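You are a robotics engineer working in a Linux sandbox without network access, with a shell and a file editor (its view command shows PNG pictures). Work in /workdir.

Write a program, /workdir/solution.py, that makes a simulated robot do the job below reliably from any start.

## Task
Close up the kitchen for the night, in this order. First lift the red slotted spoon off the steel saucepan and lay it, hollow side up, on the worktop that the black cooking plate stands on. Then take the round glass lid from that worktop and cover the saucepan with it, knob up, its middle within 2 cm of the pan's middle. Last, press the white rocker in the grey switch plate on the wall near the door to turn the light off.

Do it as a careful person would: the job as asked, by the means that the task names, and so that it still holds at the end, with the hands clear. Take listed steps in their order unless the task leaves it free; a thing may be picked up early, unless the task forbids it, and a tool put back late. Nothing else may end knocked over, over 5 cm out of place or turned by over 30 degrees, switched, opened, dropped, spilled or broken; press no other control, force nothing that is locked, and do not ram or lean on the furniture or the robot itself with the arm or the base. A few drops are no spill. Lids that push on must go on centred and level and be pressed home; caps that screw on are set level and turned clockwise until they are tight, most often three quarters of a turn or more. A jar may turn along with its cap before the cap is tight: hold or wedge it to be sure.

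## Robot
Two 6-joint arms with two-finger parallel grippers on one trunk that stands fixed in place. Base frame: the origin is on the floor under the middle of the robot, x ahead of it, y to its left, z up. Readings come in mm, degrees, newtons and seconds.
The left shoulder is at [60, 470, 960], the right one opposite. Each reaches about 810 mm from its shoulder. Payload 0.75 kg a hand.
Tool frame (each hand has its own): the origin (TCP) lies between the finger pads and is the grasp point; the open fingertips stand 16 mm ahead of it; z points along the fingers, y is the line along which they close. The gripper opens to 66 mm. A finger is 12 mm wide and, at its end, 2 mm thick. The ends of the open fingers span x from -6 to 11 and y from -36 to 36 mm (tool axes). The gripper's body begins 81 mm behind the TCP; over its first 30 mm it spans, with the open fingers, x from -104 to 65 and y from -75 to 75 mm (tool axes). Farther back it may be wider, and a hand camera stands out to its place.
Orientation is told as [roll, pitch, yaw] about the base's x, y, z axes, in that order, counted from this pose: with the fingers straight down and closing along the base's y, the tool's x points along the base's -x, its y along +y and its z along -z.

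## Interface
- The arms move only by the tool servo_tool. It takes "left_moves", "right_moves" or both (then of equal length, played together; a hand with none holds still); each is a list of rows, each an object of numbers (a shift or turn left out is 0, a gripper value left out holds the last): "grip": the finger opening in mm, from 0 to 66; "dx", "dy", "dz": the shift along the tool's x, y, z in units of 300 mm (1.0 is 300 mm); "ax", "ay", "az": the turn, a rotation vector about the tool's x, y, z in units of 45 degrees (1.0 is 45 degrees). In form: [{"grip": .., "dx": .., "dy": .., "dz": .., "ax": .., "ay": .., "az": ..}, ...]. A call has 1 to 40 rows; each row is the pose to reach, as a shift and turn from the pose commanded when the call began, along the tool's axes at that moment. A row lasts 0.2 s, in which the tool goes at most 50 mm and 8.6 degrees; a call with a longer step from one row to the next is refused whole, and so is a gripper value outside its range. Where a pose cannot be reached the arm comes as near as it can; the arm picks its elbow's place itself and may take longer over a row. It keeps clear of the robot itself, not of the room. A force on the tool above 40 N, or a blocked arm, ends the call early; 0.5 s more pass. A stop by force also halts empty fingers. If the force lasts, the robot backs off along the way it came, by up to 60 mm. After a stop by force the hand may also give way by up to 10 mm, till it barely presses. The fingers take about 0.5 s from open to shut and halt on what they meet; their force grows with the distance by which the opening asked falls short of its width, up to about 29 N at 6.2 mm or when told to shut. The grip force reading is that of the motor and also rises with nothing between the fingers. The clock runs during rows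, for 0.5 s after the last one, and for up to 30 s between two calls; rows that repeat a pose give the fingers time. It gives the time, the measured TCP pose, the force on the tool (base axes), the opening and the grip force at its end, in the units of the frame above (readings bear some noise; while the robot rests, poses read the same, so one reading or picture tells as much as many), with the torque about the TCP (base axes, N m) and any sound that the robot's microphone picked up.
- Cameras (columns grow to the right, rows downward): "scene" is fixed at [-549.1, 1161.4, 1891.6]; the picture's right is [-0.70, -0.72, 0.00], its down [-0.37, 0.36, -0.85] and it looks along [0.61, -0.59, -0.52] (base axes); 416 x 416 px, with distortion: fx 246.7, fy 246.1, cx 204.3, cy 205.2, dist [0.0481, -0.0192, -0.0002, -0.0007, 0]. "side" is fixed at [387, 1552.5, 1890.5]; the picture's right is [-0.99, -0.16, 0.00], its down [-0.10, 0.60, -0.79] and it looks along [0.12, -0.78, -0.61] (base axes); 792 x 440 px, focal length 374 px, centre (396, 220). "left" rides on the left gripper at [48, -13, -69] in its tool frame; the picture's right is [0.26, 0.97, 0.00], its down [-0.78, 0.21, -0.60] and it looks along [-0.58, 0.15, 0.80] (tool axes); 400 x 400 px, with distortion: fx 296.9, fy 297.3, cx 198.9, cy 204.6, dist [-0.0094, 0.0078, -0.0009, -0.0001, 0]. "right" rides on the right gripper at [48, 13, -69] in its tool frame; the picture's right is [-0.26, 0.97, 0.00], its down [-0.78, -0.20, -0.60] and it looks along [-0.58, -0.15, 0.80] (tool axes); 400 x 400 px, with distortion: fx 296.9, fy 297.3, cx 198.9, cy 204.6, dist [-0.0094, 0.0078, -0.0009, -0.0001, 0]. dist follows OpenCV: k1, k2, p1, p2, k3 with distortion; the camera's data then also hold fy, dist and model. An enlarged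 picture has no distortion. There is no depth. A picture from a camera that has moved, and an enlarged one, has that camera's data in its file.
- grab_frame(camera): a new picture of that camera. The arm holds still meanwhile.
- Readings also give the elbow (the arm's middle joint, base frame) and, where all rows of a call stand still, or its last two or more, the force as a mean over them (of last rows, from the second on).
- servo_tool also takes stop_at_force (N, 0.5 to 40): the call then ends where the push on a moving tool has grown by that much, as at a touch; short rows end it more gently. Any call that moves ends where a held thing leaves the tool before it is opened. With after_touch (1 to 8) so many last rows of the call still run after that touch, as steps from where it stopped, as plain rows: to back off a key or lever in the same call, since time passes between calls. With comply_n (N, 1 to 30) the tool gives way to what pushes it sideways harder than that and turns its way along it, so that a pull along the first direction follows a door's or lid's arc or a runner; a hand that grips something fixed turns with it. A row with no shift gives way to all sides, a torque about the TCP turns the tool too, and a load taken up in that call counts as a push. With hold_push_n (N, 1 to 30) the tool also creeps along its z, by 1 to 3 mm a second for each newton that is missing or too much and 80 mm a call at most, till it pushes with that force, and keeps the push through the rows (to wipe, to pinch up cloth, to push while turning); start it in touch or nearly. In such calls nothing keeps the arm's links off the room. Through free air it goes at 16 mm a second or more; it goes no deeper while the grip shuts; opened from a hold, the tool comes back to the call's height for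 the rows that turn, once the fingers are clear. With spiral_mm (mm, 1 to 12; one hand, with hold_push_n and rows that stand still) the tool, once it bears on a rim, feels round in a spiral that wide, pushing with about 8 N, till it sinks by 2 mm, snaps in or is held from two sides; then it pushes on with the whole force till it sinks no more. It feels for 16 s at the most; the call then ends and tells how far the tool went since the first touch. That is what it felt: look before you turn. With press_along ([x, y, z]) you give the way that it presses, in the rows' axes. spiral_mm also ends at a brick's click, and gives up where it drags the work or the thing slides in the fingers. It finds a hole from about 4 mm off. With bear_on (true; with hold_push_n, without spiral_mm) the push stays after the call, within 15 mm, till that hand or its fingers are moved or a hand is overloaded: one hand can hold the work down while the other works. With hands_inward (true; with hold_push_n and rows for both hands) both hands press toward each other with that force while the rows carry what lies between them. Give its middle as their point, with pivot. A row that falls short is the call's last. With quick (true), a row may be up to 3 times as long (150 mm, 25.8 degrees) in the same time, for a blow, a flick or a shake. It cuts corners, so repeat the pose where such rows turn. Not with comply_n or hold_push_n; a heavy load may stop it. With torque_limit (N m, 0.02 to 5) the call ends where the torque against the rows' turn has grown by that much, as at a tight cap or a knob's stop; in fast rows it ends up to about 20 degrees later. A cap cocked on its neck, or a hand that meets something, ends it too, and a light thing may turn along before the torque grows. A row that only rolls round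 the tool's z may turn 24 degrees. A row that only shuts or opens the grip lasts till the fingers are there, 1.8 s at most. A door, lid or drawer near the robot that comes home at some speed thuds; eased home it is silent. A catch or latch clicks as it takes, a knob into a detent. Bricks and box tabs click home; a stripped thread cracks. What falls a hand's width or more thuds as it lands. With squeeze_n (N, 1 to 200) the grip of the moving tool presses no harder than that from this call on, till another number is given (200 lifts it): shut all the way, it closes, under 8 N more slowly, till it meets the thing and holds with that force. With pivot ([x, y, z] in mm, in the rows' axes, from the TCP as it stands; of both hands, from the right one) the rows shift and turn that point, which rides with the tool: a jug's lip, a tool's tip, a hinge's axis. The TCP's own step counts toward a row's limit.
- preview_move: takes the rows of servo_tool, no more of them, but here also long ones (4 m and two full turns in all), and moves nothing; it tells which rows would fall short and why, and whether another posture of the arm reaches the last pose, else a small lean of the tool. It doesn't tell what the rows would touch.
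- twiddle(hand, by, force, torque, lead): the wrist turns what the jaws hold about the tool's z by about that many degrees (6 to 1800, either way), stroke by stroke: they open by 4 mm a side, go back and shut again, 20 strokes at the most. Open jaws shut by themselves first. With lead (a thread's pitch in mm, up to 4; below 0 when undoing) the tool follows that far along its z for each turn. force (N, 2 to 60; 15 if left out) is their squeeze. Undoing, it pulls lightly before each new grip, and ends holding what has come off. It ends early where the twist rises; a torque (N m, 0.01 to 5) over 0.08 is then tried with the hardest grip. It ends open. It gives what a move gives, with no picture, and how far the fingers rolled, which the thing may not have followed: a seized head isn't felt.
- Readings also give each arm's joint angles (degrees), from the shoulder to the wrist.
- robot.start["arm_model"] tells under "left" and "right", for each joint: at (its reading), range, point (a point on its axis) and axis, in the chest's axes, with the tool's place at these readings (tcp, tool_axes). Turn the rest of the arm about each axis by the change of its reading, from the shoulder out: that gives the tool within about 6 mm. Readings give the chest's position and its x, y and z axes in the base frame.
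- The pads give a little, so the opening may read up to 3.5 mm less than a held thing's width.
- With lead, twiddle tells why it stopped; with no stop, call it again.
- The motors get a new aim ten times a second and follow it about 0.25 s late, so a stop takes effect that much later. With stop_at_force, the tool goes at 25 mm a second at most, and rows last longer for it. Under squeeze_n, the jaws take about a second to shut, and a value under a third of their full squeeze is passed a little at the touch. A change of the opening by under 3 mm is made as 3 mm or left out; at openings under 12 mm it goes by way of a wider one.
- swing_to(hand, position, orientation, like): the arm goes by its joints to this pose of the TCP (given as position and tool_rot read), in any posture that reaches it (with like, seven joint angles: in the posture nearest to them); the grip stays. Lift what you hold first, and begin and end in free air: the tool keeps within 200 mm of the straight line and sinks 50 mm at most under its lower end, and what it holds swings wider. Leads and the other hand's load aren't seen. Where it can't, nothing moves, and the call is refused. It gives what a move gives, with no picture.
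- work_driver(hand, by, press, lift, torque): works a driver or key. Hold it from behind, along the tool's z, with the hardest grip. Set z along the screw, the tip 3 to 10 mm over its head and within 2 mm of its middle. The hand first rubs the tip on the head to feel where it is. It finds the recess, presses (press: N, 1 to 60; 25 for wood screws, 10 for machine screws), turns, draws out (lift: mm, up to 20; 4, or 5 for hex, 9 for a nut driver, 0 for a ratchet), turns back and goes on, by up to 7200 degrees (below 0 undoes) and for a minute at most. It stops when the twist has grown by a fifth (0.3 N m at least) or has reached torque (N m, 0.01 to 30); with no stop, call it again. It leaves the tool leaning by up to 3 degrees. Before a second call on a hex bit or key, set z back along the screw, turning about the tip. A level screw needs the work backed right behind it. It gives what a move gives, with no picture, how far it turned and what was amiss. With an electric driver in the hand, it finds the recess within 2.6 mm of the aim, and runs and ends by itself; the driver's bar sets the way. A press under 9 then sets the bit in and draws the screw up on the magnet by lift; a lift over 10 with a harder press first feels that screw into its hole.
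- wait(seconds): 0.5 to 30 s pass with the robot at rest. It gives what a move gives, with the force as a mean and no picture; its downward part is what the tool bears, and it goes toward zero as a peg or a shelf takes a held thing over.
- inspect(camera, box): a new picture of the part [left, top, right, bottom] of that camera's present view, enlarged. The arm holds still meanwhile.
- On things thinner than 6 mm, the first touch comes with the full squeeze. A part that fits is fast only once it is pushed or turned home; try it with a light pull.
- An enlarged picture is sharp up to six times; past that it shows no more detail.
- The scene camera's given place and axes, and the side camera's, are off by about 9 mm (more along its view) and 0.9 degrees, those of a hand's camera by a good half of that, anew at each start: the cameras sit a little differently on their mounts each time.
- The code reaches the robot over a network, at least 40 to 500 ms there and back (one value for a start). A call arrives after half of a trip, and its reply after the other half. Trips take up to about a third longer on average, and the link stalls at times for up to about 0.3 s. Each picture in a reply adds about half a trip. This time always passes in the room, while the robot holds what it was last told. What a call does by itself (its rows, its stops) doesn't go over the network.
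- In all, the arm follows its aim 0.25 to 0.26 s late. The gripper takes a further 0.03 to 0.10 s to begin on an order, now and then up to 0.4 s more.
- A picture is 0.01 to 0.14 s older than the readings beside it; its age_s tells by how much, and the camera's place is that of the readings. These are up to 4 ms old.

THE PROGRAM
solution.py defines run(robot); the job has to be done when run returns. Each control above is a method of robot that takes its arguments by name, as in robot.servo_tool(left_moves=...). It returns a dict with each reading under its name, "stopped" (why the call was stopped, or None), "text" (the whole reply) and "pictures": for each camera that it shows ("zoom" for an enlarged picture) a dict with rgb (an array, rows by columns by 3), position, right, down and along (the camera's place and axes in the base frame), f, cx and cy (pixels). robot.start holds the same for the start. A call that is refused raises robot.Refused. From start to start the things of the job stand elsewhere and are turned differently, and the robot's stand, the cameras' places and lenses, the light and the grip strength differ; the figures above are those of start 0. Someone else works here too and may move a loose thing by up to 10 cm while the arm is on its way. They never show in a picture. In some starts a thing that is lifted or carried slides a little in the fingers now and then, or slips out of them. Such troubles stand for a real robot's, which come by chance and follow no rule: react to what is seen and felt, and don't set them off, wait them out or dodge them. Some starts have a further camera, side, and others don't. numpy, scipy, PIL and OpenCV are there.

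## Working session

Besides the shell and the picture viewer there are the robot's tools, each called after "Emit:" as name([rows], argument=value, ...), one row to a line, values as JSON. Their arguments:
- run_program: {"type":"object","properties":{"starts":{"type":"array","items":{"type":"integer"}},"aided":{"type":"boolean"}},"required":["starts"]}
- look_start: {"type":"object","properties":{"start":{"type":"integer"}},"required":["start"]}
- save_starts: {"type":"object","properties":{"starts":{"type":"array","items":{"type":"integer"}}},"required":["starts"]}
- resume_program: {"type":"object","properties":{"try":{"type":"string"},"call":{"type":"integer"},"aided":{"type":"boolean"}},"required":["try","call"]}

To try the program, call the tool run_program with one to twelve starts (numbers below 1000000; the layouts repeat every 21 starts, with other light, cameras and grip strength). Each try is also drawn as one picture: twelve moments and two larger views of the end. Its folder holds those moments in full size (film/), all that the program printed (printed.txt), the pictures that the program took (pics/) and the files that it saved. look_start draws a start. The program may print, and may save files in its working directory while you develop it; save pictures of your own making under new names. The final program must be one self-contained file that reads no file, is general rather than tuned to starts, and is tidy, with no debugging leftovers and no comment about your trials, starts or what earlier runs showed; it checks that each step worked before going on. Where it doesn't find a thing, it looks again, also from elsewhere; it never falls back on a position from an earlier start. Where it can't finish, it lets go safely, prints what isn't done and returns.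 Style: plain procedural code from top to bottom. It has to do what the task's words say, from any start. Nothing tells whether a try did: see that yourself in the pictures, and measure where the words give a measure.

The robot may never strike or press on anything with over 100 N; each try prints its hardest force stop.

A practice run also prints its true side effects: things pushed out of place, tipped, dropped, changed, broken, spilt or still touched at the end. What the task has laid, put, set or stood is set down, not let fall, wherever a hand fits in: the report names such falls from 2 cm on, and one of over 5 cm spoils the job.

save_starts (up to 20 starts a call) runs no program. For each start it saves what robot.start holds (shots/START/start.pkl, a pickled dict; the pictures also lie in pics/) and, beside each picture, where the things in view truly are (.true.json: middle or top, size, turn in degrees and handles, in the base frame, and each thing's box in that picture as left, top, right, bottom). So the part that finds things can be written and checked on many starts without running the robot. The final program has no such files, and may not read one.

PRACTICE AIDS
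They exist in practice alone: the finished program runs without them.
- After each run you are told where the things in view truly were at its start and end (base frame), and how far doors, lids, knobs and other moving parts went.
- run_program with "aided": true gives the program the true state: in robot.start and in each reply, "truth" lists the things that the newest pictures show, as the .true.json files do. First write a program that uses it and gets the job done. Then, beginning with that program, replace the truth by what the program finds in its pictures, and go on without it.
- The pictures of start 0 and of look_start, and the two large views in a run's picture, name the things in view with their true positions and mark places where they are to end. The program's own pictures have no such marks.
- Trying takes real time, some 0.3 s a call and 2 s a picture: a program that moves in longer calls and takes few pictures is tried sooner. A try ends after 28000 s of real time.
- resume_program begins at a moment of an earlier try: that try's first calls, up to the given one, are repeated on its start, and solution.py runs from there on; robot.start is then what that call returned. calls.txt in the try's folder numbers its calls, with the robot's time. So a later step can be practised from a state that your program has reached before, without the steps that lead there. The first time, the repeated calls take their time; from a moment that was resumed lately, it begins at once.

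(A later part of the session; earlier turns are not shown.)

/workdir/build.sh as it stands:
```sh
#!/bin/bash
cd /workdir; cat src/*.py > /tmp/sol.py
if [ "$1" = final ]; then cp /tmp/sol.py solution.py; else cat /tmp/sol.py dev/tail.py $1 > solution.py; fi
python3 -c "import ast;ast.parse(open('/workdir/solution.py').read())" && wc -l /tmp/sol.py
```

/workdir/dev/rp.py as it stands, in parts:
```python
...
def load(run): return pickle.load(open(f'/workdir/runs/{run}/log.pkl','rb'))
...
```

Emit:
run_program(starts=[7001,18342,52007,90113,123456,240871,333333,480020,615009,777777,860442,999001])

```text
start 7001: the program ran to its end; ended at 192 s after 86 calls; force stops 0; side effects: none; picture: runs/041_start7001/film.png
truly, at the start (base frame, mm): slotted spoon middle [690.0, 544.0, 1078.0], turned 149.0 degrees; right sink unit worktop top [688.0, 678.0, 910.0], turned -90.0 degrees; saucepan lid middle [565.0, 934.0, 939.0], turned -5.0 degrees; saucepan middle [697.0, 477.0, 1024.0], turned -71.0 degrees; light switch rocker middle [100.0, -635.0, 1243.0], turned to 7.0 degrees (shut -7.0, open 7.0); induction plate heat dial middle [497.0, 420.0, 947.0], turned to 210.0 degrees (shut 210.0, open 0.0); induction plate middle [673.0, 500.0, 942.0], turned -90.0 degrees
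truly, at the end (base frame, mm): slotted spoon middle [591.0, 770.0, 922.0], turned 174.0 degrees; right sink unit worktop top [688.0, 678.0, 910.0], turned -90.0 degrees; saucepan lid middle [671.0, 555.0, 1090.0], turned -40.0 degrees; saucepan middle [698.0, 477.0, 1024.0], turned -71.0 degrees; light switch rocker middle [100.0, -635.0, 1243.0], turned to -6.9 degrees (shut -7.0, open 7.0); induction plate middle [673.0, 500.0, 942.0], turned -90.0 degrees; induction plate heat dial middle [497.0, 420.0, 947.0], turned to 210.0 degrees (shut 210.0, open 0.0)
truly, parts that move: light switch rocker turns from -7 (shut) to 7 (open) degrees: 7 at the start, -6.9 to 7 on the way, -6.9 at the end; induction plate heat dial turns from 210 (shut) to 0 (open) degrees: 210 at the start, 210 to 210 on the way, 210 at the end; top sink unit drawer slides from 0 (shut) to 475 (open) mm: 0 at the start, 0 to 0 on the way, 0 at the end; second sink unit drawer slides from 0 (shut) to 475 (open) mm: 0 at the start, 0 to 0 on the way, 0 at the end
Done: the spoon lies on the worktop, the lid is on the pan and the light is off.

start 18342: the program ran to its end; ended at 428 s after 178 calls; force stops 0; side effects: none; picture: runs/041_start18342/film.png
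truly, at the start (base frame, mm): slotted spoon middle [565.0, 352.0, 1078.0], turned -5.0 degrees; right sink unit worktop top [588.0, 578.0, 910.0], turned -90.0 degrees; saucepan lid middle [452.0, 838.0, 939.0], turned -169.0 degrees; saucepan middle [529.0, 408.0, 1024.0], turned 135.0 degrees; light switch rocker middle [0.0, -735.0, 1243.0], turned to 7.0 degrees (shut -7.0, open 7.0); induction plate heat dial middle [397.0, 320.0, 947.0], turned to 210.0 degrees (shut 210.0, open 0.0); induction plate middle [573.0, 400.0, 942.0], turned -90.0 degrees; top sink unit drawer middle [525.0, 521.0, 787.0], slid to 0.0 (shut 0.0, open 475.0)
truly, at the end (base frame, mm): slotted spoon middle [491.0, 645.0, 922.0], turned 1.0 degrees; right sink unit worktop top [588.0, 578.0, 910.0], turned -90.0 degrees; saucepan lid middle [587.0, 350.0, 1091.0], turned 133.0 degrees; saucepan middle [529.0, 408.0, 1024.0], turned 135.0 degrees; light switch rocker middle [0.0, -735.0, 1243.0], turned to -6.9 degrees (shut -7.0, open 7.0); induction plate heat dial middle [397.0, 320.0, 947.0], turned to 210.0 degrees (shut 210.0, open 0.0); induction plate middle [573.0, 400.0, 942.0], turned -90.0 degrees
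truly, parts that move: light switch rocker turns from -7 (shut) to 7 (open) degrees: 7 at the start, -6.9 to 7 on the way, -6.9 at the end; induction plate heat dial turns from 210 (shut) to 0 (open) degrees: 210 at the start, 210 to 210 on the way, 210 at the end; top sink unit drawer slides from 0 (shut) to 475 (open) mm: 0 at the start, 0 to 0 on the way, 0 at the end; second sink unit drawer slides from 0 (shut) to 475 (open) mm: 0 at the start, 0 to 0 on the way, 0 at the end
Done: the spoon lies on the worktop, the lid is on the pan and the light is off.

start 52007: the program ran to its end; ended at 201 s after 93 calls; force stops 0; side effects: none; picture: runs/041_start52007/film.png
truly, at the start (base frame, mm): slotted spoon middle [609.0, 419.0, 1078.0], turned 49.0 degrees; right sink unit worktop top [588.0, 578.0, 910.0], turned -90.0 degrees; saucepan lid middle [392.0, 730.0, 939.0], turned 10.0 degrees; saucepan middle [543.0, 424.0, 1024.0], turned -171.0 degrees; light switch rocker middle [0.0, -735.0, 1243.0], turned to 7.0 degrees (shut -7.0, open 7.0); induction plate heat dial middle [397.0, 320.0, 947.0], turned to 210.0 degrees (shut 210.0, open 0.0); induction plate middle [573.0, 400.0, 942.0], turned -90.0 degrees; top sink unit drawer middle [525.0, 521.0, 787.0], slid to 0.0 (shut 0.0, open 475.0)
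truly, at the end (base frame, mm): slotted spoon middle [557.0, 770.0, 922.0], turned 112.0 degrees; right sink unit worktop top [588.0, 578.0, 910.0], turned -90.0 degrees; saucepan lid middle [625.0, 437.0, 1090.0], turned -35.0 degrees; saucepan middle [543.0, 424.0, 1024.0], turned -171.0 degrees; light switch rocker middle [0.0, -735.0, 1243.0], turned to -7.0 degrees (shut -7.0, open 7.0); induction plate middle [573.0, 400.0, 942.0], turned -90.0 degrees; induction plate heat dial middle [397.0, 320.0, 947.0], turned to 210.0 degrees (shut 210.0, open 0.0); induction plate plug middle [879.0, 600.0, 1080.0], turned -90.0 degrees
truly, parts that move: light switch rocker turns from -7 (shut) to 7 (open) degrees: 7 at the start, -7 to 7 on the way, -7 at the end; induction plate heat dial turns from 210 (shut) to 0 (open) degrees: 210 at the start, 210 to 210 on the way, 210 at the end; top sink unit drawer slides from 0 (shut) to 475 (open) mm: 0 at the start, 0 to 0 on the way, 0 at the end; second sink unit drawer slides from 0 (shut) to 475 (open) mm: 0 at the start, 0 to 0 on the way, 0 at the end
Done: the spoon lies on the worktop, the lid is on the pan and the light is off.

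start 90113: the program ran to its end; ended at 194 s after 91 calls; force stops 0; side effects: none; picture: runs/041_start90113/film.png
truly, at the start (base frame, mm): slotted spoon middle [592.0, 418.0, 1078.0], turned 31.0 degrees; right sink unit worktop top [588.0, 678.0, 910.0], turned -90.0 degrees; saucepan lid middle [489.0, 870.0, 939.0], turned -93.0 degrees; saucepan middle [530.0, 443.0, 1024.0], turned 171.0 degrees; light switch rocker middle [0.0, -635.0, 1243.0], turned to 7.0 degrees (shut -7.0, open 7.0); induction plate heat dial middle [397.0, 420.0, 947.0], turned to 210.0 degrees (shut 210.0, open 0.0); induction plate middle [573.0, 500.0, 942.0], turned -90.0 degrees
truly, at the end (base frame, mm): slotted spoon middle [537.0, 726.0, 922.0], turned 8.0 degrees; right sink unit worktop top [588.0, 678.0, 910.0], turned -90.0 degrees; saucepan lid middle [613.0, 429.0, 1090.0], turned -140.0 degrees; saucepan middle [530.0, 443.0, 1024.0], turned 171.0 degrees; light switch rocker middle [0.0, -635.0, 1243.0], turned to -6.9 degrees (shut -7.0, open 7.0); induction plate middle [573.0, 500.0, 942.0], turned -90.0 degrees; induction plate heat dial middle [397.0, 420.0, 947.0], turned to 210.0 degrees (shut 210.0, open 0.0)
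truly, parts that move: light switch rocker turns from -7 (shut) to 7 (open) degrees: 7 at the start, -6.9 to 7 on the way, -6.9 at the end; induction plate heat dial turns from 210 (shut) to 0 (open) degrees: 210 at the start, 210 to 210 on the way, 210 at the end; top sink unit drawer slides from 0 (shut) to 475 (open) mm: 0 at the start, 0 to 0 on the way, 0 at the end; second sink unit drawer slides from 0 (shut) to 475 (open) mm: 0 at the start, 0 to 0 on the way, 0 at the end
Done: the spoon lies on the worktop, the lid is on the pan and the light is off.

start 123456: the program ran to its end; ended at 284 s after 113 calls; force stops 0; side effects: none; picture: runs/041_start123456/film.png
truly, at the start (base frame, mm): slotted spoon middle [511.0, 453.0, 1078.0], turned -68.0 degrees; right sink unit worktop top [588.0, 678.0, 910.0], turned -90.0 degrees; saucepan lid middle [474.0, 806.0, 939.0], turned 83.0 degrees; saucepan middle [546.0, 510.0, 1024.0], turned 72.0 degrees; light switch rocker middle [0.0, -635.0, 1243.0], turned to 7.0 degrees (shut -7.0, open 7.0); induction plate heat dial middle [397.0, 420.0, 947.0], turned to 210.0 degrees (shut 210.0, open 0.0); induction plate middle [573.0, 500.0, 942.0], turned -90.0 degrees
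truly, at the end (base frame, mm): slotted spoon middle [338.0, 592.0, 922.0], turned -87.0 degrees; right sink unit worktop top [588.0, 678.0, 910.0], turned -90.0 degrees; saucepan lid middle [519.0, 427.0, 1091.0], turned 35.0 degrees; saucepan middle [545.0, 507.0, 1024.0], turned 72.0 degrees; light switch rocker middle [0.0, -635.0, 1243.0], turned to -6.9 degrees (shut -7.0, open 7.0); induction plate heat dial middle [397.0, 420.0, 947.0], turned to 210.0 degrees (shut 210.0, open 0.0); induction plate middle [573.0, 500.0, 942.0], turned -90.0 degrees
truly, parts that move: light switch rocker turns from -7 (shut) to 7 (open) degrees: 7 at the start, -6.9 to 7 on the way, -6.9 at the end; induction plate heat dial turns from 210 (shut) to 0 (open) degrees: 210 at the start, 210 to 210 on the way, 210 at the end; top sink unit drawer slides from 0 (shut) to 475 (open) mm: 0 at the start, 0 to 0 on the way, 0 at the end; second sink unit drawer slides from 0 (shut) to 475 (open) mm: 0 at the start, 0 to 0 on the way, 0 at the end
Done: the spoon lies on the worktop, the lid is on the pan and the light is off.

start 240871: the program ran to its end; ended at 194 s after 87 calls; force stops 0; side effects: none; picture: runs/041_start240871/film.png
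truly, at the start (base frame, mm): slotted spoon middle [660.0, 509.0, 1078.0], turned 82.0 degrees; right sink unit worktop top [588.0, 678.0, 910.0], turned -90.0 degrees; saucepan lid middle [489.0, 989.0, 939.0], turned 8.0 degrees; saucepan middle [601.0, 476.0, 1024.0], turned -138.0 degrees; light switch rocker middle [0.0, -635.0, 1243.0], turned to 7.0 degrees (shut -7.0, open 7.0); induction plate heat dial middle [397.0, 420.0, 947.0], turned to 210.0 degrees (shut 210.0, open 0.0); induction plate middle [573.0, 500.0, 942.0], turned -90.0 degrees
truly, at the end (base frame, mm): slotted spoon middle [502.0, 739.0, 922.0], turned 0.0 degrees; right sink unit worktop top [588.0, 678.0, 910.0], turned -90.0 degrees; saucepan lid middle [663.0, 532.0, 1090.0], turned -36.0 degrees; saucepan middle [601.0, 476.0, 1024.0], turned -138.0 degrees; light switch rocker middle [0.0, -635.0, 1243.0], turned to -6.9 degrees (shut -7.0, open 7.0); induction plate middle [573.0, 500.0, 942.0], turned -90.0 degrees; induction plate heat dial middle [397.0, 420.0, 947.0], turned to 210.0 degrees (shut 210.0, open 0.0); induction plate plug middle [879.0, 700.0, 1080.0], turned -90.0 degrees; induction plate cord middle [826.0, 669.0, 945.0]
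truly, parts that move: light switch rocker turns from -7 (shut) to 7 (open) degrees: 7 at the start, -6.9 to 7 on the way, -6.9 at the end; induction plate heat dial turns from 210 (shut) to 0 (open) degrees: 210 at the start, 210 to 210 on the way, 210 at the end; top sink unit drawer slides from 0 (shut) to 475 (open) mm: 0 at the start, 0 to 0 on the way, 0 at the end; second sink unit drawer slides from 0 (shut) to 475 (open) mm: 0 at the start, 0 to 0 on the way, 0 at the end
Done: the spoon lies on the worktop, the lid is on the pan and the light is off.

start 333333: the program ran to its end; ended at 203 s after 89 calls; force stops 0; side effects: none; picture: runs/041_start333333/film.png
truly, at the start (base frame, mm): slotted spoon middle [642.0, 442.0, 1078.0], turned 40.0 degrees; right sink unit worktop top [638.0, 678.0, 910.0], turned -90.0 degrees; saucepan lid middle [544.0, 987.0, 939.0], turned 55.0 degrees; saucepan middle [577.0, 456.0, 1024.0], turned -180.0 degrees; light switch rocker middle [50.0, -635.0, 1243.0], turned to 7.0 degrees (shut -7.0, open 7.0); induction plate heat dial middle [447.0, 420.0, 947.0], turned to 210.0 degrees (shut 210.0, open 0.0); induction plate middle [623.0, 500.0, 942.0], turned -90.0 degrees
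truly, at the end (base frame, mm): slotted spoon middle [540.0, 787.0, 922.0], turned -15.0 degrees; right sink unit worktop top [638.0, 678.0, 910.0], turned -90.0 degrees; saucepan lid middle [661.0, 456.0, 1090.0], turned 10.0 degrees; saucepan middle [577.0, 456.0, 1024.0], turned -180.0 degrees; light switch rocker middle [50.0, -635.0, 1243.0], turned to -6.9 degrees (shut -7.0, open 7.0); induction plate middle [623.0, 500.0, 942.0], turned -90.0 degrees; induction plate heat dial middle [447.0, 420.0, 947.0], turned to 210.0 degrees (shut 210.0, open 0.0)
truly, parts that move: light switch rocker turns from -7 (shut) to 7 (open) degrees: 7 at the start, -6.9 to 7 on the way, -6.9 at the end; induction plate heat dial turns from 210 (shut) to 0 (open) degrees: 210 at the start, 210 to 210 on the way, 210 at the end; top sink unit drawer slides from 0 (shut) to 475 (open) mm: 0 at the start, 0 to 0 on the way, 0 at the end; second sink unit drawer slides from 0 (shut) to 475 (open) mm: 0 at the start, 0 to 0 on the way, 0 at the end
Done: the spoon lies on the worktop, the lid is on the pan and the light is off.

start 480020: the program ran to its end; ended at 191 s after 90 calls; force stops 0; side effects: none; picture: runs/041_start480020/film.png
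truly, at the start (base frame, mm): slotted spoon middle [592.0, 418.0, 1078.0], turned 31.0 degrees; right sink unit worktop top [588.0, 678.0, 910.0], turned -90.0 degrees; saucepan lid middle [489.0, 870.0, 939.0], turned -93.0 degrees; saucepan middle [530.0, 443.0, 1024.0], turned 171.0 degrees; light switch rocker middle [0.0, -635.0, 1243.0], turned to 7.0 degrees (shut -7.0, open 7.0); induction plate heat dial middle [397.0, 420.0, 947.0], turned to 210.0 degrees (shut 210.0, open 0.0); induction plate middle [573.0, 500.0, 942.0], turned -90.0 degrees
truly, at the end (base frame, mm): slotted spoon middle [520.0, 720.0, 922.0], turned 8.0 degrees; right sink unit worktop top [588.0, 678.0, 910.0], turned -90.0 degrees; saucepan lid middle [612.0, 431.0, 1090.0], turned -142.0 degrees; saucepan middle [530.0, 443.0, 1024.0], turned 171.0 degrees; light switch rocker middle [0.0, -635.0, 1243.0], turned to -6.9 degrees (shut -7.0, open 7.0); induction plate middle [573.0, 500.0, 942.0], turned -90.0 degrees; induction plate heat dial middle [397.0, 420.0, 947.0], turned to 210.0 degrees (shut 210.0, open 0.0)
truly, parts that move: light switch rocker turns from -7 (shut) to 7 (open) degrees: 7 at the start, -6.9 to 7 on the way, -6.9 at the end; induction plate heat dial turns from 210 (shut) to 0 (open) degrees: 210 at the start, 210 to 210 on the way, 210 at the end; top sink unit drawer slides from 0 (shut) to 475 (open) mm: 0 at the start, 0 to 0 on the way, 0 at the end; second sink unit drawer slides from 0 (shut) to 475 (open) mm: 0 at the start, 0 to 0 on the way, 0 at the end
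Done: the spoon lies on the worktop, the lid is on the pan and the light is off.

start 615009: the program ran to its end; ended at 230 s after 94 calls; force stops 0; side effects: none; picture: runs/041_start615009/film.png
truly, at the start (base frame, mm): slotted spoon middle [646.0, 471.0, 1078.0], turned 48.0 degrees; right sink unit worktop top [638.0, 628.0, 910.0], turned -90.0 degrees; saucepan lid middle [552.0, 905.0, 939.0], turned -23.0 degrees; saucepan middle [579.0, 477.0, 1024.0], turned -172.0 degrees; light switch rocker middle [50.0, -685.0, 1243.0], turned to 7.0 degrees (shut -7.0, open 7.0); induction plate heat dial middle [447.0, 370.0, 947.0], turned to 210.0 degrees (shut 210.0, open 0.0); induction plate middle [623.0, 450.0, 942.0], turned -90.0 degrees
truly, at the end (base frame, mm): slotted spoon middle [557.0, 698.0, 922.0], turned 1.0 degrees; right sink unit worktop top [638.0, 628.0, 910.0], turned -90.0 degrees; saucepan lid middle [662.0, 488.0, 1090.0], turned -62.0 degrees; saucepan middle [580.0, 477.0, 1024.0], turned -172.0 degrees; light switch rocker middle [50.0, -685.0, 1243.0], turned to -6.9 degrees (shut -7.0, open 7.0); induction plate heat dial middle [447.0, 370.0, 947.0], turned to 210.0 degrees (shut 210.0, open 0.0); induction plate middle [623.0, 450.0, 942.0], turned -90.0 degrees; top sink unit drawer middle [575.0, 571.0, 787.0], slid to 0.0 (shut 0.0, open 475.0)
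truly, parts that move: light switch rocker turns from -7 (shut) to 7 (open) degrees: 7 at the start, -6.9 to 7 on the way, -6.9 at the end; induction plate heat dial turns from 210 (shut) to 0 (open) degrees: 210 at the start, 210 to 210 on the way, 210 at the end; top sink unit drawer slides from 0 (shut) to 475 (open) mm: 0 at the start, 0 to 0 on the way, 0 at the end; second sink unit drawer slides from 0 (shut) to 475 (open) mm: 0 at the start, 0 to 0 on the way, 0 at the end
Done: the spoon lies on the worktop, the lid is on the pan and the light is off.

start 777777: the program ran to its end; ended at 222 s after 90 calls; force stops 0; side effects: none; picture: runs/041_start777777/film.png
truly, at the start (base frame, mm): slotted spoon middle [642.0, 442.0, 1078.0], turned 40.0 degrees; right sink unit worktop top [638.0, 678.0, 910.0], turned -90.0 degrees; saucepan lid middle [544.0, 987.0, 939.0], turned 55.0 degrees; saucepan middle [577.0, 456.0, 1024.0], turned -180.0 degrees; light switch rocker middle [50.0, -635.0, 1243.0], turned to 7.0 degrees (shut -7.0, open 7.0); induction plate heat dial middle [447.0, 420.0, 947.0], turned to 210.0 degrees (shut 210.0, open 0.0); induction plate middle [623.0, 500.0, 942.0], turned -90.0 degrees
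truly, at the end (base frame, mm): slotted spoon middle [540.0, 794.0, 922.0], turned -24.0 degrees; right sink unit worktop top [638.0, 678.0, 910.0], turned -90.0 degrees; saucepan lid middle [660.0, 456.0, 1090.0], turned 7.0 degrees; saucepan middle [577.0, 456.0, 1024.0], turned -180.0 degrees; light switch rocker middle [50.0, -635.0, 1243.0], turned to -6.9 degrees (shut -7.0, open 7.0); induction plate middle [623.0, 500.0, 942.0], turned -90.0 degrees; induction plate heat dial middle [447.0, 420.0, 947.0], turned to 210.0 degrees (shut 210.0, open 0.0)
truly, parts that move: light switch rocker turns from -7 (shut) to 7 (open) degrees: 7 at the start, -6.9 to 7 on the way, -6.9 at the end; induction plate heat dial turns from 210 (shut) to 0 (open) degrees: 210 at the start, 210 to 210 on the way, 210 at the end; top sink unit drawer slides from 0 (shut) to 475 (open) mm: 0 at the start, 0 to 0 on the way, 0 at the end; second sink unit drawer slides from 0 (shut) to 475 (open) mm: 0 at the start, 0 to 0 on the way, 0 at the end
Done: the spoon lies on the worktop, the lid is on the pan and the light is off.

start 860442: the program ran to its end; ended at 214 s after 103 calls; force stops 0; side effects: none; picture: runs/041_start860442/film.png
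truly, at the start (base frame, mm): slotted spoon middle [565.0, 352.0, 1078.0], turned -5.0 degrees; right sink unit worktop top [588.0, 578.0, 910.0], turned -90.0 degrees; saucepan lid middle [452.0, 838.0, 939.0], turned -169.0 degrees; saucepan middle [529.0, 408.0, 1024.0], turned 135.0 degrees; light switch rocker middle [0.0, -735.0, 1243.0], turned to 7.0 degrees (shut -7.0, open 7.0); induction plate heat dial middle [397.0, 320.0, 947.0], turned to 210.0 degrees (shut 210.0, open 0.0); induction plate middle [573.0, 400.0, 942.0], turned -90.0 degrees; top sink unit drawer middle [525.0, 521.0, 787.0], slid to 0.0 (shut 0.0, open 475.0)
truly, at the end (base frame, mm): slotted spoon middle [515.0, 639.0, 922.0], turned 2.0 degrees; right sink unit worktop top [588.0, 578.0, 910.0], turned -90.0 degrees; saucepan lid middle [589.0, 354.0, 1094.0], turned 126.0 degrees; saucepan middle [529.0, 408.0, 1024.0], turned 135.0 degrees; light switch rocker middle [0.0, -735.0, 1243.0], turned to -6.9 degrees (shut -7.0, open 7.0); induction plate middle [573.0, 400.0, 942.0], turned -90.0 degrees; induction plate heat dial middle [397.0, 320.0, 947.0], turned to 210.0 degrees (shut 210.0, open 0.0)
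truly, parts that move: light switch rocker turns from -7 (shut) to 7 (open) degrees: 7 at the start, -6.9 to 7 on the way, -6.9 at the end; induction plate heat dial turns from 210 (shut) to 0 (open) degrees: 210 at the start, 210 to 210 on the way, 210 at the end; top sink unit drawer slides from 0 (shut) to 475 (open) mm: 0 at the start, 0 to 0 on the way, 0 at the end; second sink unit drawer slides from 0 (shut) to 475 (open) mm: 0 at the start, 0 to 0 on the way, 0 at the end
Done: the spoon lies on the worktop, the lid is on the pan and the light is off.

start 999001: the program ran to its end; ended at 188 s after 93 calls; force stops 0; side effects: none; picture: runs/041_start999001/film.png
truly, at the start (base frame, mm): slotted spoon middle [565.0, 380.0, 1078.0], turned -5.0 degrees; right sink unit worktop top [588.0, 628.0, 910.0], turned -90.0 degrees; saucepan lid middle [389.0, 942.0, 939.0], turned -77.0 degrees; saucepan middle [529.0, 437.0, 1024.0], turned 135.0 degrees; light switch rocker middle [0.0, -685.0, 1243.0], turned to 7.0 degrees (shut -7.0, open 7.0); induction plate heat dial middle [397.0, 370.0, 947.0], turned to 210.0 degrees (shut 210.0, open 0.0); induction plate middle [573.0, 450.0, 942.0], turned -90.0 degrees; top sink unit drawer middle [525.0, 571.0, 787.0], slid to 0.0 (shut 0.0, open 475.0)
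truly, at the end (base frame, mm): slotted spoon middle [489.0, 740.0, 922.0], turned -17.0 degrees; right sink unit worktop top [588.0, 628.0, 910.0], turned -90.0 degrees; saucepan lid middle [588.0, 377.0, 1090.0], turned -142.0 degrees; saucepan middle [529.0, 437.0, 1024.0], turned 135.0 degrees; light switch rocker middle [0.0, -685.0, 1243.0], turned to -6.9 degrees (shut -7.0, open 7.0); induction plate middle [573.0, 450.0, 942.0], turned -90.0 degrees; induction plate heat dial middle [397.0, 370.0, 947.0], turned to 210.0 degrees (shut 210.0, open 0.0)
truly, parts that move: light switch rocker turns from -7 (shut) to 7 (open) degrees: 7 at the start, -6.9 to 7 on the way, -6.9 at the end; induction plate heat dial turns from 210 (shut) to 0 (open) degrees: 210 at the start, 210 to 210 on the way, 210 at the end; top sink unit drawer slides from 0 (shut) to 475 (open) mm: 0 at the start, 0 to 0 on the way, 0 at the end; second sink unit drawer slides from 0 (shut) to 475 (open) mm: 0 at the start, 0 to 0 on the way, 0 at the end
Done: the spoon lies on the worktop, the lid is on the pan and the light is off.
```

```bash
cd /workdir; cat > /tmp/mont.py <<'E'
from PIL import Image, ImageDraw
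import glob,os,sys
fs=sorted(glob.glob('runs/%s/pics/*_left.png'%sys.argv[1]))[int(sys.argv[2]):]
W=int(sys.argv[3]);S=1560//W
im=Image.new('RGB',(W*S,((len(fs)+W-1)//W)*S))
for i,f in enumerate(fs):
    t=Image.open(f).convert('RGB').resize((S,S)); ImageDraw.Draw(t).text((3,3),os.path.basename(f),fill=(255,255,0)); im.paste(t,((i%W)*S,(i//W)*S))
im.save(sys.argv[4])
E
python3 /tmp/mont.py 041_start18342 9 8 /tmp/ma.png; python3 /tmp/mont.py 041_start860442 9 6 /tmp/mb.png
```

```text
(no output)
```

View /tmp/ma.png

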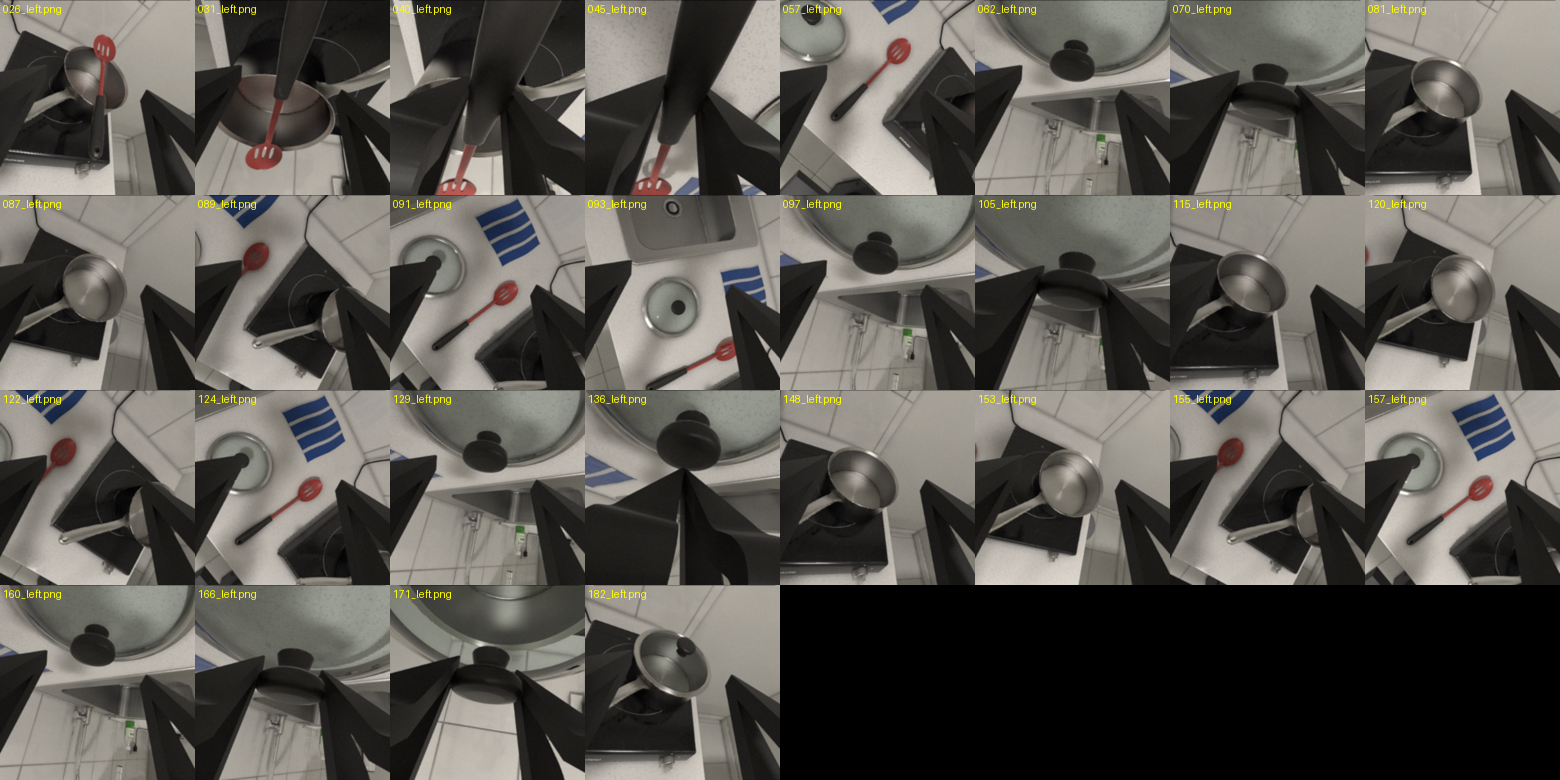

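View /tmp/mb.png

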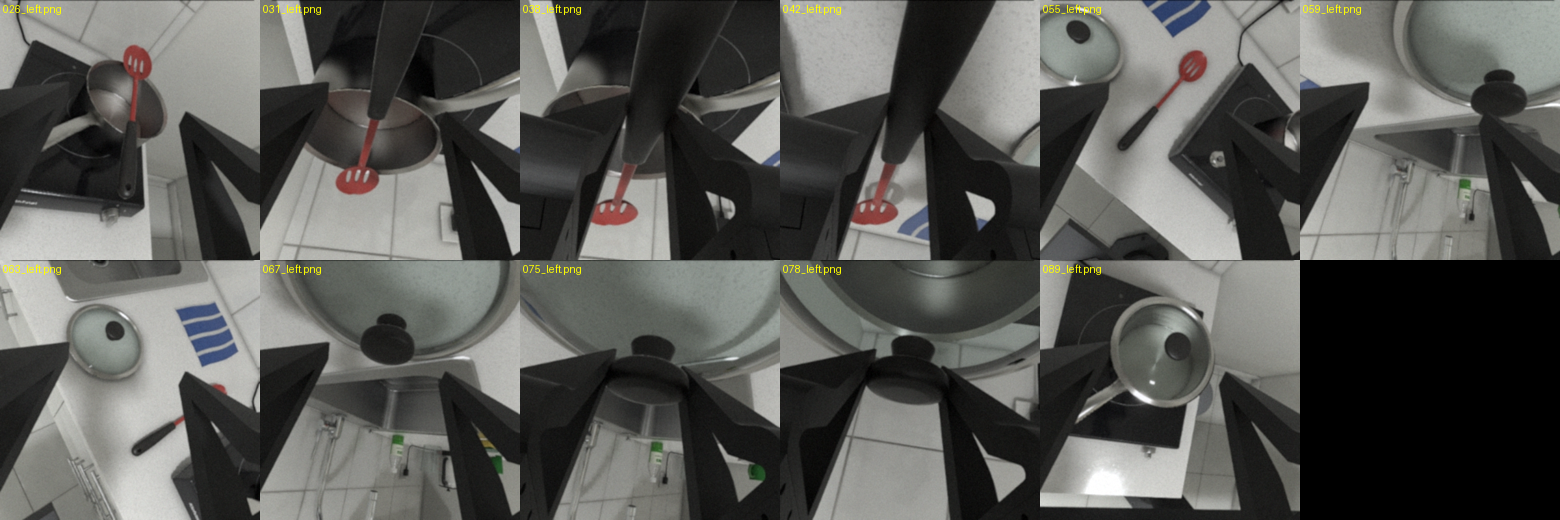

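```bash
cd /workdir; ./build.sh; cat dev/tail.py | head -80; cat /tmp/hist.py
```

```text
1342 /tmp/sol.py


# ======== development harness
import pickle, time, traceback
np.set_printoptions(precision=1, suppress=True, linewidth=200)
LOG = []; TRUE = {}
def _truth(r):
    for t in r.get('truth') or []: TRUE[t['name']] = t
def _true(name):
    k = {'pan': 'saucepan', 'lid': 'saucepan lid', 'spoon': 'slotted spoon', 'rocker': 'light switch rocker'}[name]
    if k not in TRUE: return None
    t = TRUE[k]; c = np.array(t['centre'], float)
    return c + {'pan': -83 * unit(t.get('yaw', 0)) + [0, 0, 40], 'lid': [0, 0, -20], 'spoon': [0, 0, -5], 'rocker': 0}[name]
def _say(*a): LOG.append(dict(tag='say', text=' '.join(map(str, a))))
class Spy:
    def __init__(s, robot): s.r = robot; s.start = robot.start; s.Refused = robot.Refused; _truth(s.start); LOG.append(dict(s.start, tag='start')); s.n = 0
    def __getattr__(s, name):
        def call(**kw):
            s.n += 1
            try: r = getattr(s.r, name)(**kw)
            except s.Refused as e: _say('  !! refused', s.n, name, str(e)[:80], np.round(kw.get('like', 0))); raise
            _truth(r); d = dict(r, tag=name, kw=kw, n=s.n)
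            if name == 'servo_tool': d.pop('pictures', None)
            LOG.append(d)
            extra = [l for l in r['text'].split('\n') if any(w in l.lower() for w in ('sound', 'heard', 'out of reach', 'leant', 'click'))]
            if r.get('stopped') or extra: _say('  !! call', s.n, r.get('stopped'), extra)
            return r
        return call
def _wrap(name, after):
    f = globals()[name]
    def g(*a, **k):
        t = time.process_time(); r = f(*a, **k); after(r, time.process_time() - t, *a, **k); return r
    globals()[name] = g
def _fit(r): return 'none' if r is None else 'sc%.2f n%d %s p%s sl%.1f' % (r['score'], r['count'], (r['shares'] * 10).astype(int), r['pose'][0], slant(r['pose'][1]))
def _state(arm): return {k: v for k, v in arm.items() if k != 'robot'}
_last = {}
def _look(r, t, arm): LOG[-1]['arm'] = pickle.loads(pickle.dumps(_state(arm))); r['n'] = LOG[-1]['n']
_wrap('look', _look)
_wrap('best_fit', lambda r, t, *a, **k: _last.update(fit=r))
_wrap('find_anywhere', lambda r, t, v, name, *a: _say('any', v['n'], name, _fit(_last['fit']), 'OK' if r else '-', 'true', _true(name), '%.1fs' % t))
_wrap('find_near', lambda r, t, v, name, pose, span, *a, **k: (a and not trusted(r)) or _say('near' if not a else 'cal', v['n'], name, span, _fit(r), 'd', r['pose'][0] - pose[0], 'true', _true(name)))
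_wrap('trusted', lambda r, t, fit, *a: _last.update(fit=fit))
_wrap('find_held', lambda r, t, v, name, held: _say('held', v['n'], name, _fit(_last['fit']), 'w', v['width'], 'change', _last['fit']['pose'][0] - held[0], turn_between(held[1], _last['fit']['pose'][1]), 'slant now %.1f' % slant(pose_of(v['arm'])[1] @ _last['fit']['pose'][1]), 'true tilt', TRUE.get({'lid': 'saucepan lid', 'spoon': 'slotted spoon'}[name], {}).get('tilt')))
_wrap('find_rocker', lambda r, t, arm: _say('rocker', LOG[-1].get('n'), _fit(_last['fit']), 'true', _true('rocker')))
_wrap('sight_switch', lambda r, t, arm, *a: _say('switch', LOG[-1].get('n'), _fit(_last['fit']), arm['q'].round()))
_wrap('press', lambda r, t, arm, spot, R: _say('PRESS', r, pose_of(arm)[0] - before_spot(spot, R, 0), arm['force']))
_wrap('brightness', lambda r, t, *a: _say('brightness %.1f' % r))
_wrap('calibrate', lambda r, t, arm, things: _say('calibrated', arm['off'], arm['mount'], 'seat', arm['seat'][:3], [len(x['sightings']) for x in things], '%.1fs' % t))
_wrap('choose', lambda r, t, arm, w, name, o, width, **k: (len(o) > 7 or len(o) == 1) and _say('choose', name, len(o), r and r['q'].round(), r and r['pose'][0], '%.1fs' % t))
def _world(r, t, arm):
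    LOG.append(dict(tag='world', world=pickle.loads(pickle.dumps(r)), arm=pickle.loads(pickle.dumps(_state(arm)))))
    _say('world', {k: (r[k][0], round(heading(r[k][1][:, 0]))) for k in REST}, 'true', [_true(k) for k in REST], TRUE.get('saucepan', {}).get('yaw'))
_wrap('survey', _world)
_wrap('grip', lambda r, t, arm, w: _say('grip', w, '->', arm['width'], 'tcp', pose_of(arm)[0]))
_wrap('spoon_lies_well', lambda r, t, w: _say('SPOON OK' if r else 'SPOON BAD', w['spoon'][0], TRUE.get('slotted spoon')))
_wrap('lid_sits', lambda r, t, w: _say('LID OK' if r else 'LID BAD', w['lid'][0] - w['pan'][0], 'slant %.1f' % slant(w['lid'][1]), 'true', None if _true('lid') is None else _true('lid') - _true('pan'), TRUE.get('saucepan lid', {}).get('tilt')))
_run = run
def run(robot):
    try: _run(Spy(robot))
    except Exception: _say(traceback.format_exc()); print(traceback.format_exc()[-400:])
    pickle.dump(LOG, open('log.pkl', 'wb'))
    open('trace.txt', 'w').write('\n'.join(l['text'] for l in LOG if l['tag'] == 'say') + '\n')
exec(open('/workdir/dev/rp.py').read())
L=load(sys.argv[1]); a,b=int(sys.argv[2]),int(sys.argv[3])
for l in L:
    if l['tag']=='servo_tool' and a<=l['n']<=b:
        T={t['name']:t for t in l.get('truth') or []}
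        s=' '.join('%s%s y%s t%s'%(k[-5:],np.array(T[k]['centre']).astype(int),T[k].get('yaw'),T[k].get('tilt')) for k in ('saucepan','slotted spoon','saucepan lid') if k in T and k[-3:] in sys.argv[4])
        print(l['n'],l['tag'][:4],len(l['kw'].get('left_moves',[])),np.array(l['left_position']).round(),np.array(l['left_joint angles'])[[3,6]].round(),l['left_gripper_width'],np.array(l['left_ft_force']).round(),s,(l['stopped'] or '')[:18])
```

Emit:
run_program(starts=[18342,860442], aided=true)

```text
start 18342: the program ran to its end; ended at 200 s after 88 calls; force stops 0; side effects: none; picture: runs/042_start18342/film.png
truly, at the start (base frame, mm): slotted spoon middle [565.0, 352.0, 1078.0], turned -5.0 degrees; right sink unit worktop top [588.0, 578.0, 910.0], turned -90.0 degrees; saucepan lid middle [452.0, 838.0, 939.0], turned -169.0 degrees; saucepan middle [529.0, 408.0, 1024.0], turned 135.0 degrees; light switch rocker middle [0.0, -735.0, 1243.0], turned to 7.0 degrees (shut -7.0, open 7.0); induction plate heat dial middle [397.0, 320.0, 947.0], turned to 210.0 degrees (shut 210.0, open 0.0); induction plate middle [573.0, 400.0, 942.0], turned -90.0 degrees; top sink unit drawer middle [525.0, 521.0, 787.0], slid to 0.0 (shut 0.0, open 475.0)
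truly, at the end (base frame, mm): slotted spoon middle [490.0, 657.0, 922.0], turned -1.0 degrees; right sink unit worktop top [588.0, 578.0, 910.0], turned -90.0 degrees; saucepan lid middle [588.0, 351.0, 1091.0], turned 135.0 degrees; saucepan middle [529.0, 408.0, 1024.0], turned 135.0 degrees; light switch rocker middle [0.0, -735.0, 1243.0], turned to -6.9 degrees (shut -7.0, open 7.0); induction plate heat dial middle [397.0, 320.0, 947.0], turned to 210.0 degrees (shut 210.0, open 0.0); induction plate middle [573.0, 400.0, 942.0], turned -90.0 degrees; top sink unit drawer middle [525.0, 521.0, 787.0], slid to 0.0 (shut 0.0, open 475.0)
truly, parts that move: light switch rocker turns from -7 (shut) to 7 (open) degrees: 7 at the start, -6.9 to 7 on the way, -6.9 at the end; induction plate heat dial turns from 210 (shut) to 0 (open) degrees: 210 at the start, 210 to 210 on the way, 210 at the end; top sink unit drawer slides from 0 (shut) to 475 (open) mm: 0 at the start, 0 to 0 on the way, 0 at the end; second sink unit drawer slides from 0 (shut) to 475 (open) mm: 0 at the start, 0 to 0 on the way, 0 at the end
Done: the spoon lies on the worktop, the lid is on the pan and the light is off.

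start 860442: the program ran to its end; ended at 256 s after 121 calls; force stops 0; side effects: none; picture: runs/042_start860442/film.png
truly, at the start (base frame, mm): slotted spoon middle [565.0, 352.0, 1078.0], turned -5.0 degrees; right sink unit worktop top [588.0, 578.0, 910.0], turned -90.0 degrees; saucepan lid middle [452.0, 838.0, 939.0], turned -169.0 degrees; saucepan middle [529.0, 408.0, 1024.0], turned 135.0 degrees; light switch rocker middle [0.0, -735.0, 1243.0], turned to 7.0 degrees (shut -7.0, open 7.0); induction plate heat dial middle [397.0, 320.0, 947.0], turned to 210.0 degrees (shut 210.0, open 0.0); induction plate middle [573.0, 400.0, 942.0], turned -90.0 degrees; top sink unit drawer middle [525.0, 521.0, 787.0], slid to 0.0 (shut 0.0, open 475.0)
truly, at the end (base frame, mm): slotted spoon middle [505.0, 643.0, 922.0], turned 2.0 degrees; right sink unit worktop top [588.0, 578.0, 910.0], turned -90.0 degrees; saucepan lid middle [587.0, 351.0, 1091.0], turned 134.0 degrees; saucepan middle [529.0, 408.0, 1024.0], turned 135.0 degrees; light switch rocker middle [0.0, -735.0, 1243.0], turned to -6.9 degrees (shut -7.0, open 7.0); induction plate heat dial middle [397.0, 320.0, 947.0], turned to 210.0 degrees (shut 210.0, open 0.0); induction plate middle [573.0, 400.0, 942.0], turned -90.0 degrees
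truly, parts that move: light switch rocker turns from -7 (shut) to 7 (open) degrees: 7 at the start, -6.9 to 7 on the way, -6.9 at the end; induction plate heat dial turns from 210 (shut) to 0 (open) degrees: 210 at the start, 210 to 210 on the way, 210 at the end; top sink unit drawer slides from 0 (shut) to 475 (open) mm: 0 at the start, 0 to 0 on the way, 0 at the end; second sink unit drawer slides from 0 (shut) to 475 (open) mm: 0 at the start, 0 to 0 on the way, 0 at the end
Done: the spoon lies on the worktop, the lid is on the pan and the light is off.
```

```bash
cd /workdir; for s in 18342 860442; do grep -n "grip\|held\|LID\|SPOON\|choose lid\|!!" runs/042_start$s/trace.txt | cut -c1-210; echo; done; python3 - <<'E'
import pickle
for s in (18342,860442):
    L=pickle.load(open('/workdir/runs/042_start%d/log.pkl'%s,'rb'))
    print(s,[(l['n'],l['left_gripper_width'],l['left_finger_force']) for l in L if l['tag']=='servo_tool' and l['left_finger_force']>5])
E
sed -n 44,60p runs/041_start18342/calls.txt
```

```text
59:grip 40 -> 40.0 tcp [ 471.4  357.2 1130.3]
60:grip 0 -> 20.8 tcp [ 476.6  356.5 1076.3]
61:held 29 spoon sc0.62 n127 [6 3 7] p[-90.9   0.7  12.2] sl169.2 w 20.8 change [-4.3  0.7  4.4] [7.9 0.6 0.2] slant now 9.3 true tilt 0
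63:held 31 spoon sc0.71 n138 [7 5 8] p[-95.5   0.8  19.4] sl161.1 w 19.9 change [-4.6  0.1  7.2] [ 6.9  4.1 -0.9] slant now 12.6 true tilt 10
65:grip 38 -> 38.0 tcp [401.6 653.5 934.8]
66:grip 66 -> 65.9 tcp [398.5 666.8 988.5]
68:SPOON OK [485.3 653.  919. ] {'name': 'slotted spoon', 'centre': [490.0, 657.0, 922.0], 'size': [324.0, 66.0, 23.0], 'yaw': -1.0, 'tilt': 0, 'foot_top_z': [910.0, 933.0], 'handles': [[386.0, 659.0, 918.0]]}
69:choose lid 70 [-43.  15.   0.  95.  -0.  34.   0.] [448.5 833.6 963.6] 0.0s
71:choose lid 1 [-43.  16.   0.  95.  -0.  34.   0.] [449.4 834.2 964.3] 0.0s
72:grip 66 -> 65.9 tcp [ 427.7  811.4 1008.9]
73:grip 0 -> 38.2 tcp [449.8 833.  963.8]
74:held 47 lid sc0.60 n150 [9 5 7 4] p[22.4  0.2 37.8] sl146.7 w 38.2 change [-0.8 -0.1 -0.4] [ 1.  -0.8  0. ] slant now 1.2 true tilt 1
75:choose lid 76 [13. 14.  0. 67.  0. 65.  1.] [ 582.8  349.3 1115.6] 0.0s
76:held 50 lid sc0.77 n185 [9 7 7 7] p[22.6  0.2 37.3] sl146.6 w 38.2 change [ 0.3 -0.  -0.5] [-0.1  0.  -0. ] slant now 0.4 true tilt 1
78:choose lid 76 [13. 14.  0. 67. -0. 66.  1.] [ 583.2  347.7 1116.8] 0.0s
79:grip 66 -> 66.0 tcp [ 583.   350.6 1119.4]
80:grip 66 -> 66.0 tcp [ 550.   356.5 1166.5]
82:LID OK [-2.2  3.5  4.3] slant 1.4 true [0.3 1.7 7. ] 0
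84:  !! refused 63 swing_to it found no way there; nothing moved [  0. -71.   0.  97.   0.  99.   0.]
86:  !! refused 71 swing_to it found no way there; nothing moved [ 17. -56.   0. 131. -95. 101.  74.]
88:grip 0 -> 0.0 tcp [  14.  -662.7 1289. ]
89:  !! call 85 None ['heard: click']
91:grip 66 -> 66.0 tcp [  20.4 -662.4 1269.2]

59:grip 40 -> 40.0 tcp [ 469.9  344.6 1129.5]
60:grip 0 -> 20.5 tcp [ 473.8  342.8 1076.1]
61:held 32 spoon sc0.69 n102 [3 4 7] p[-80.9   0.3   7. ] sl174.1 w 20.5 change [ 5.6 -1.   0.1] [ 2.5 -0.5 -0.1] slant now 3.9 true tilt 1
63:held 34 spoon sc0.74 n143 [7 4 9] p[-87.8   1.2  11.8] sl174.1 w 20.5 change [-6.8  0.9  4.8] [ 0.4 -0.4 -0.1] slant now 6.5 true tilt 8
65:grip 38 -> 38.8 tcp [423.4 626.4 928.9]
66:grip 66 -> 66.0 tcp [427.2 631.6 975.7]
68:SPOON OK [505.3 626.7 919. ] {'name': 'slotted spoon', 'centre': [505.0, 643.0, 922.0], 'size': [324.0, 66.0, 23.0], 'yaw': 2.0, 'tilt': 0, 'foot_top_z': [910.0, 933.0], 'handles': [[401.0, 640.0, 918.0]]}
69:choose lid 70 [-41.  15.   0.  95.  -0.  34.   0.] [459.6 821.9 963.5] 0.0s
72:choose lid 70 [-43.  21.   0.  83.  -0.  40.  -0.] [473.4 860.3 978.8] 0.0s
74:choose lid 1 [-43.  20.   0.  85.  -0.  40.   1.] [472.8 855.2 977.1] 0.0s
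75:grip 66 -> 66.0 tcp [ 452.2  840.2 1023.7]
76:grip 0 -> 0.0 tcp [475.2 855.9 980.2]
77:grip 46.0 -> 45.6 tcp [475.6 856.3 980.6]
78:grip 66 -> 65.7 tcp [ 452.5  836.9 1016.2]
80:choose lid 70 [-43.  27.   0.  78.   0.  41.  -0.] [491.8 875.5 963.6] 0.0s
82:choose lid 1 [-43.  27.   0.  77.  -0.  41.   0.] [495.5 876.3 964.6] 0.0s
83:grip 66 -> 65.7 tcp [ 470.   853.  1005.9]
84:grip 0 -> 37.5 tcp [496.9 877.5 965.2]
85:held 76 lid sc0.51 n113 [8 5 4 1] p[30.   0.1 34.3] sl141.1 w 37.5 change [ 4.9  0.1 -2.3] [-2.8  2.9 -0. ] slant now 6.0 true tilt 2
86:choose lid 76 [15. 11.  0. 73.  0. 57.  0.] [ 582.   331.8 1117.3] 0.0s
87:held 80 lid sc0.75 n177 [9 7 5 7] p[27.8  0.2 35.7] sl145.1 w 37.5 change [-2.3  0.2  1.4] [ 2.7 -2.9  0. ] slant now 4.1 true tilt 5
89:choose lid 76 [15. 14.  0. 67. -0. 64.  0.] [ 582.5  330.3 1118.4] 0.0s
90:held 82 lid sc0.74 n176 [9 6 6 7] p[27.7  0.3 35.8] sl145.1 w 37.5 change [-0.   0.   0.1] [-0. -0.  0.] slant now 1.2 true tilt 1
92:choose lid 76 [15. 14.  0. 68. -0. 64.  0.] [ 581.9  330.6 1118.5] 0.0s
93:grip 66 -> 66.0 tcp [ 581.3  330.9 1124.1]
94:grip 66 -> 66.0 tcp [ 549.9  337.7 1170.3]
96:LID OK [-2.1  2.   4.2] slant 1.6 true [-0.7  1.7  7. ] 0
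98:  !! refused 95 swing_to it found no way there; nothing moved [  0. -71.   0.  97.   0.  99.   0.]
100:  !! refused 103 swing_to it found no way there; nothing moved [ 18. -56.   0. 131. -95. 102.  74.]
102:grip 0 -> 0.0 tcp [  12.4 -661.1 1287.2]
103:  !! call 118 None ['heard: click']
105:grip 66 -> 66.0 tcp [  29.5 -667.3 1265.7]

18342 [(27, 20.8, 22.1), (28, 20.8, 22.1), (30, 19.9, 22.0), (32, 19.9, 21.7), (33, 19.9, 22.2), (45, 38.2, 21.8), (46, 38.2, 22.1), (48, 38.2, 21.9), (49, 38.2, 21.9), (51, 38.2, 21.9), (52, 38.2, 21.8), (53, 38.2, 21.2), (54, 38.2, 22.2)]
860442 [(30, 20.5, 33.2), (31, 20.5, 33.1), (33, 20.5, 33.0), (35, 20.5, 32.7), (36, 20.5, 32.6), (37, 20.5, 33.4), (38, 20.5, 33.2), (59, 0.0, 25.2), (74, 37.5, 33.2), (75, 37.5, 33.2), (77, 37.5, 33.0), (78, 37.5, 32.9), (79, 37.5, 32.9), (81, 37.5, 32.8), (83, 37.5, 33.0), (84, 37.5, 33.1), (85, 37.5, 32.7), (86, 37.5, 33.3)]
44 112.2 s grab_frame
45 122.1 s servo_tool
46 124.0 s servo_tool
47 124.9 s servo_tool
48 125.0 s grab_frame
49 126.7 s servo_tool
50 129.2 s servo_tool
51 130.1 s servo_tool
52 131.0 s servo_tool
53 132.7 s servo_tool
54 134.6 s servo_tool
55 134.8 s grab_frame
56 139.4 s servo_tool
57 147.3 s servo_tool
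58 149.2 s servo_tool
59 151.5 s servo_tool
60 153.0 s servo_tool
```

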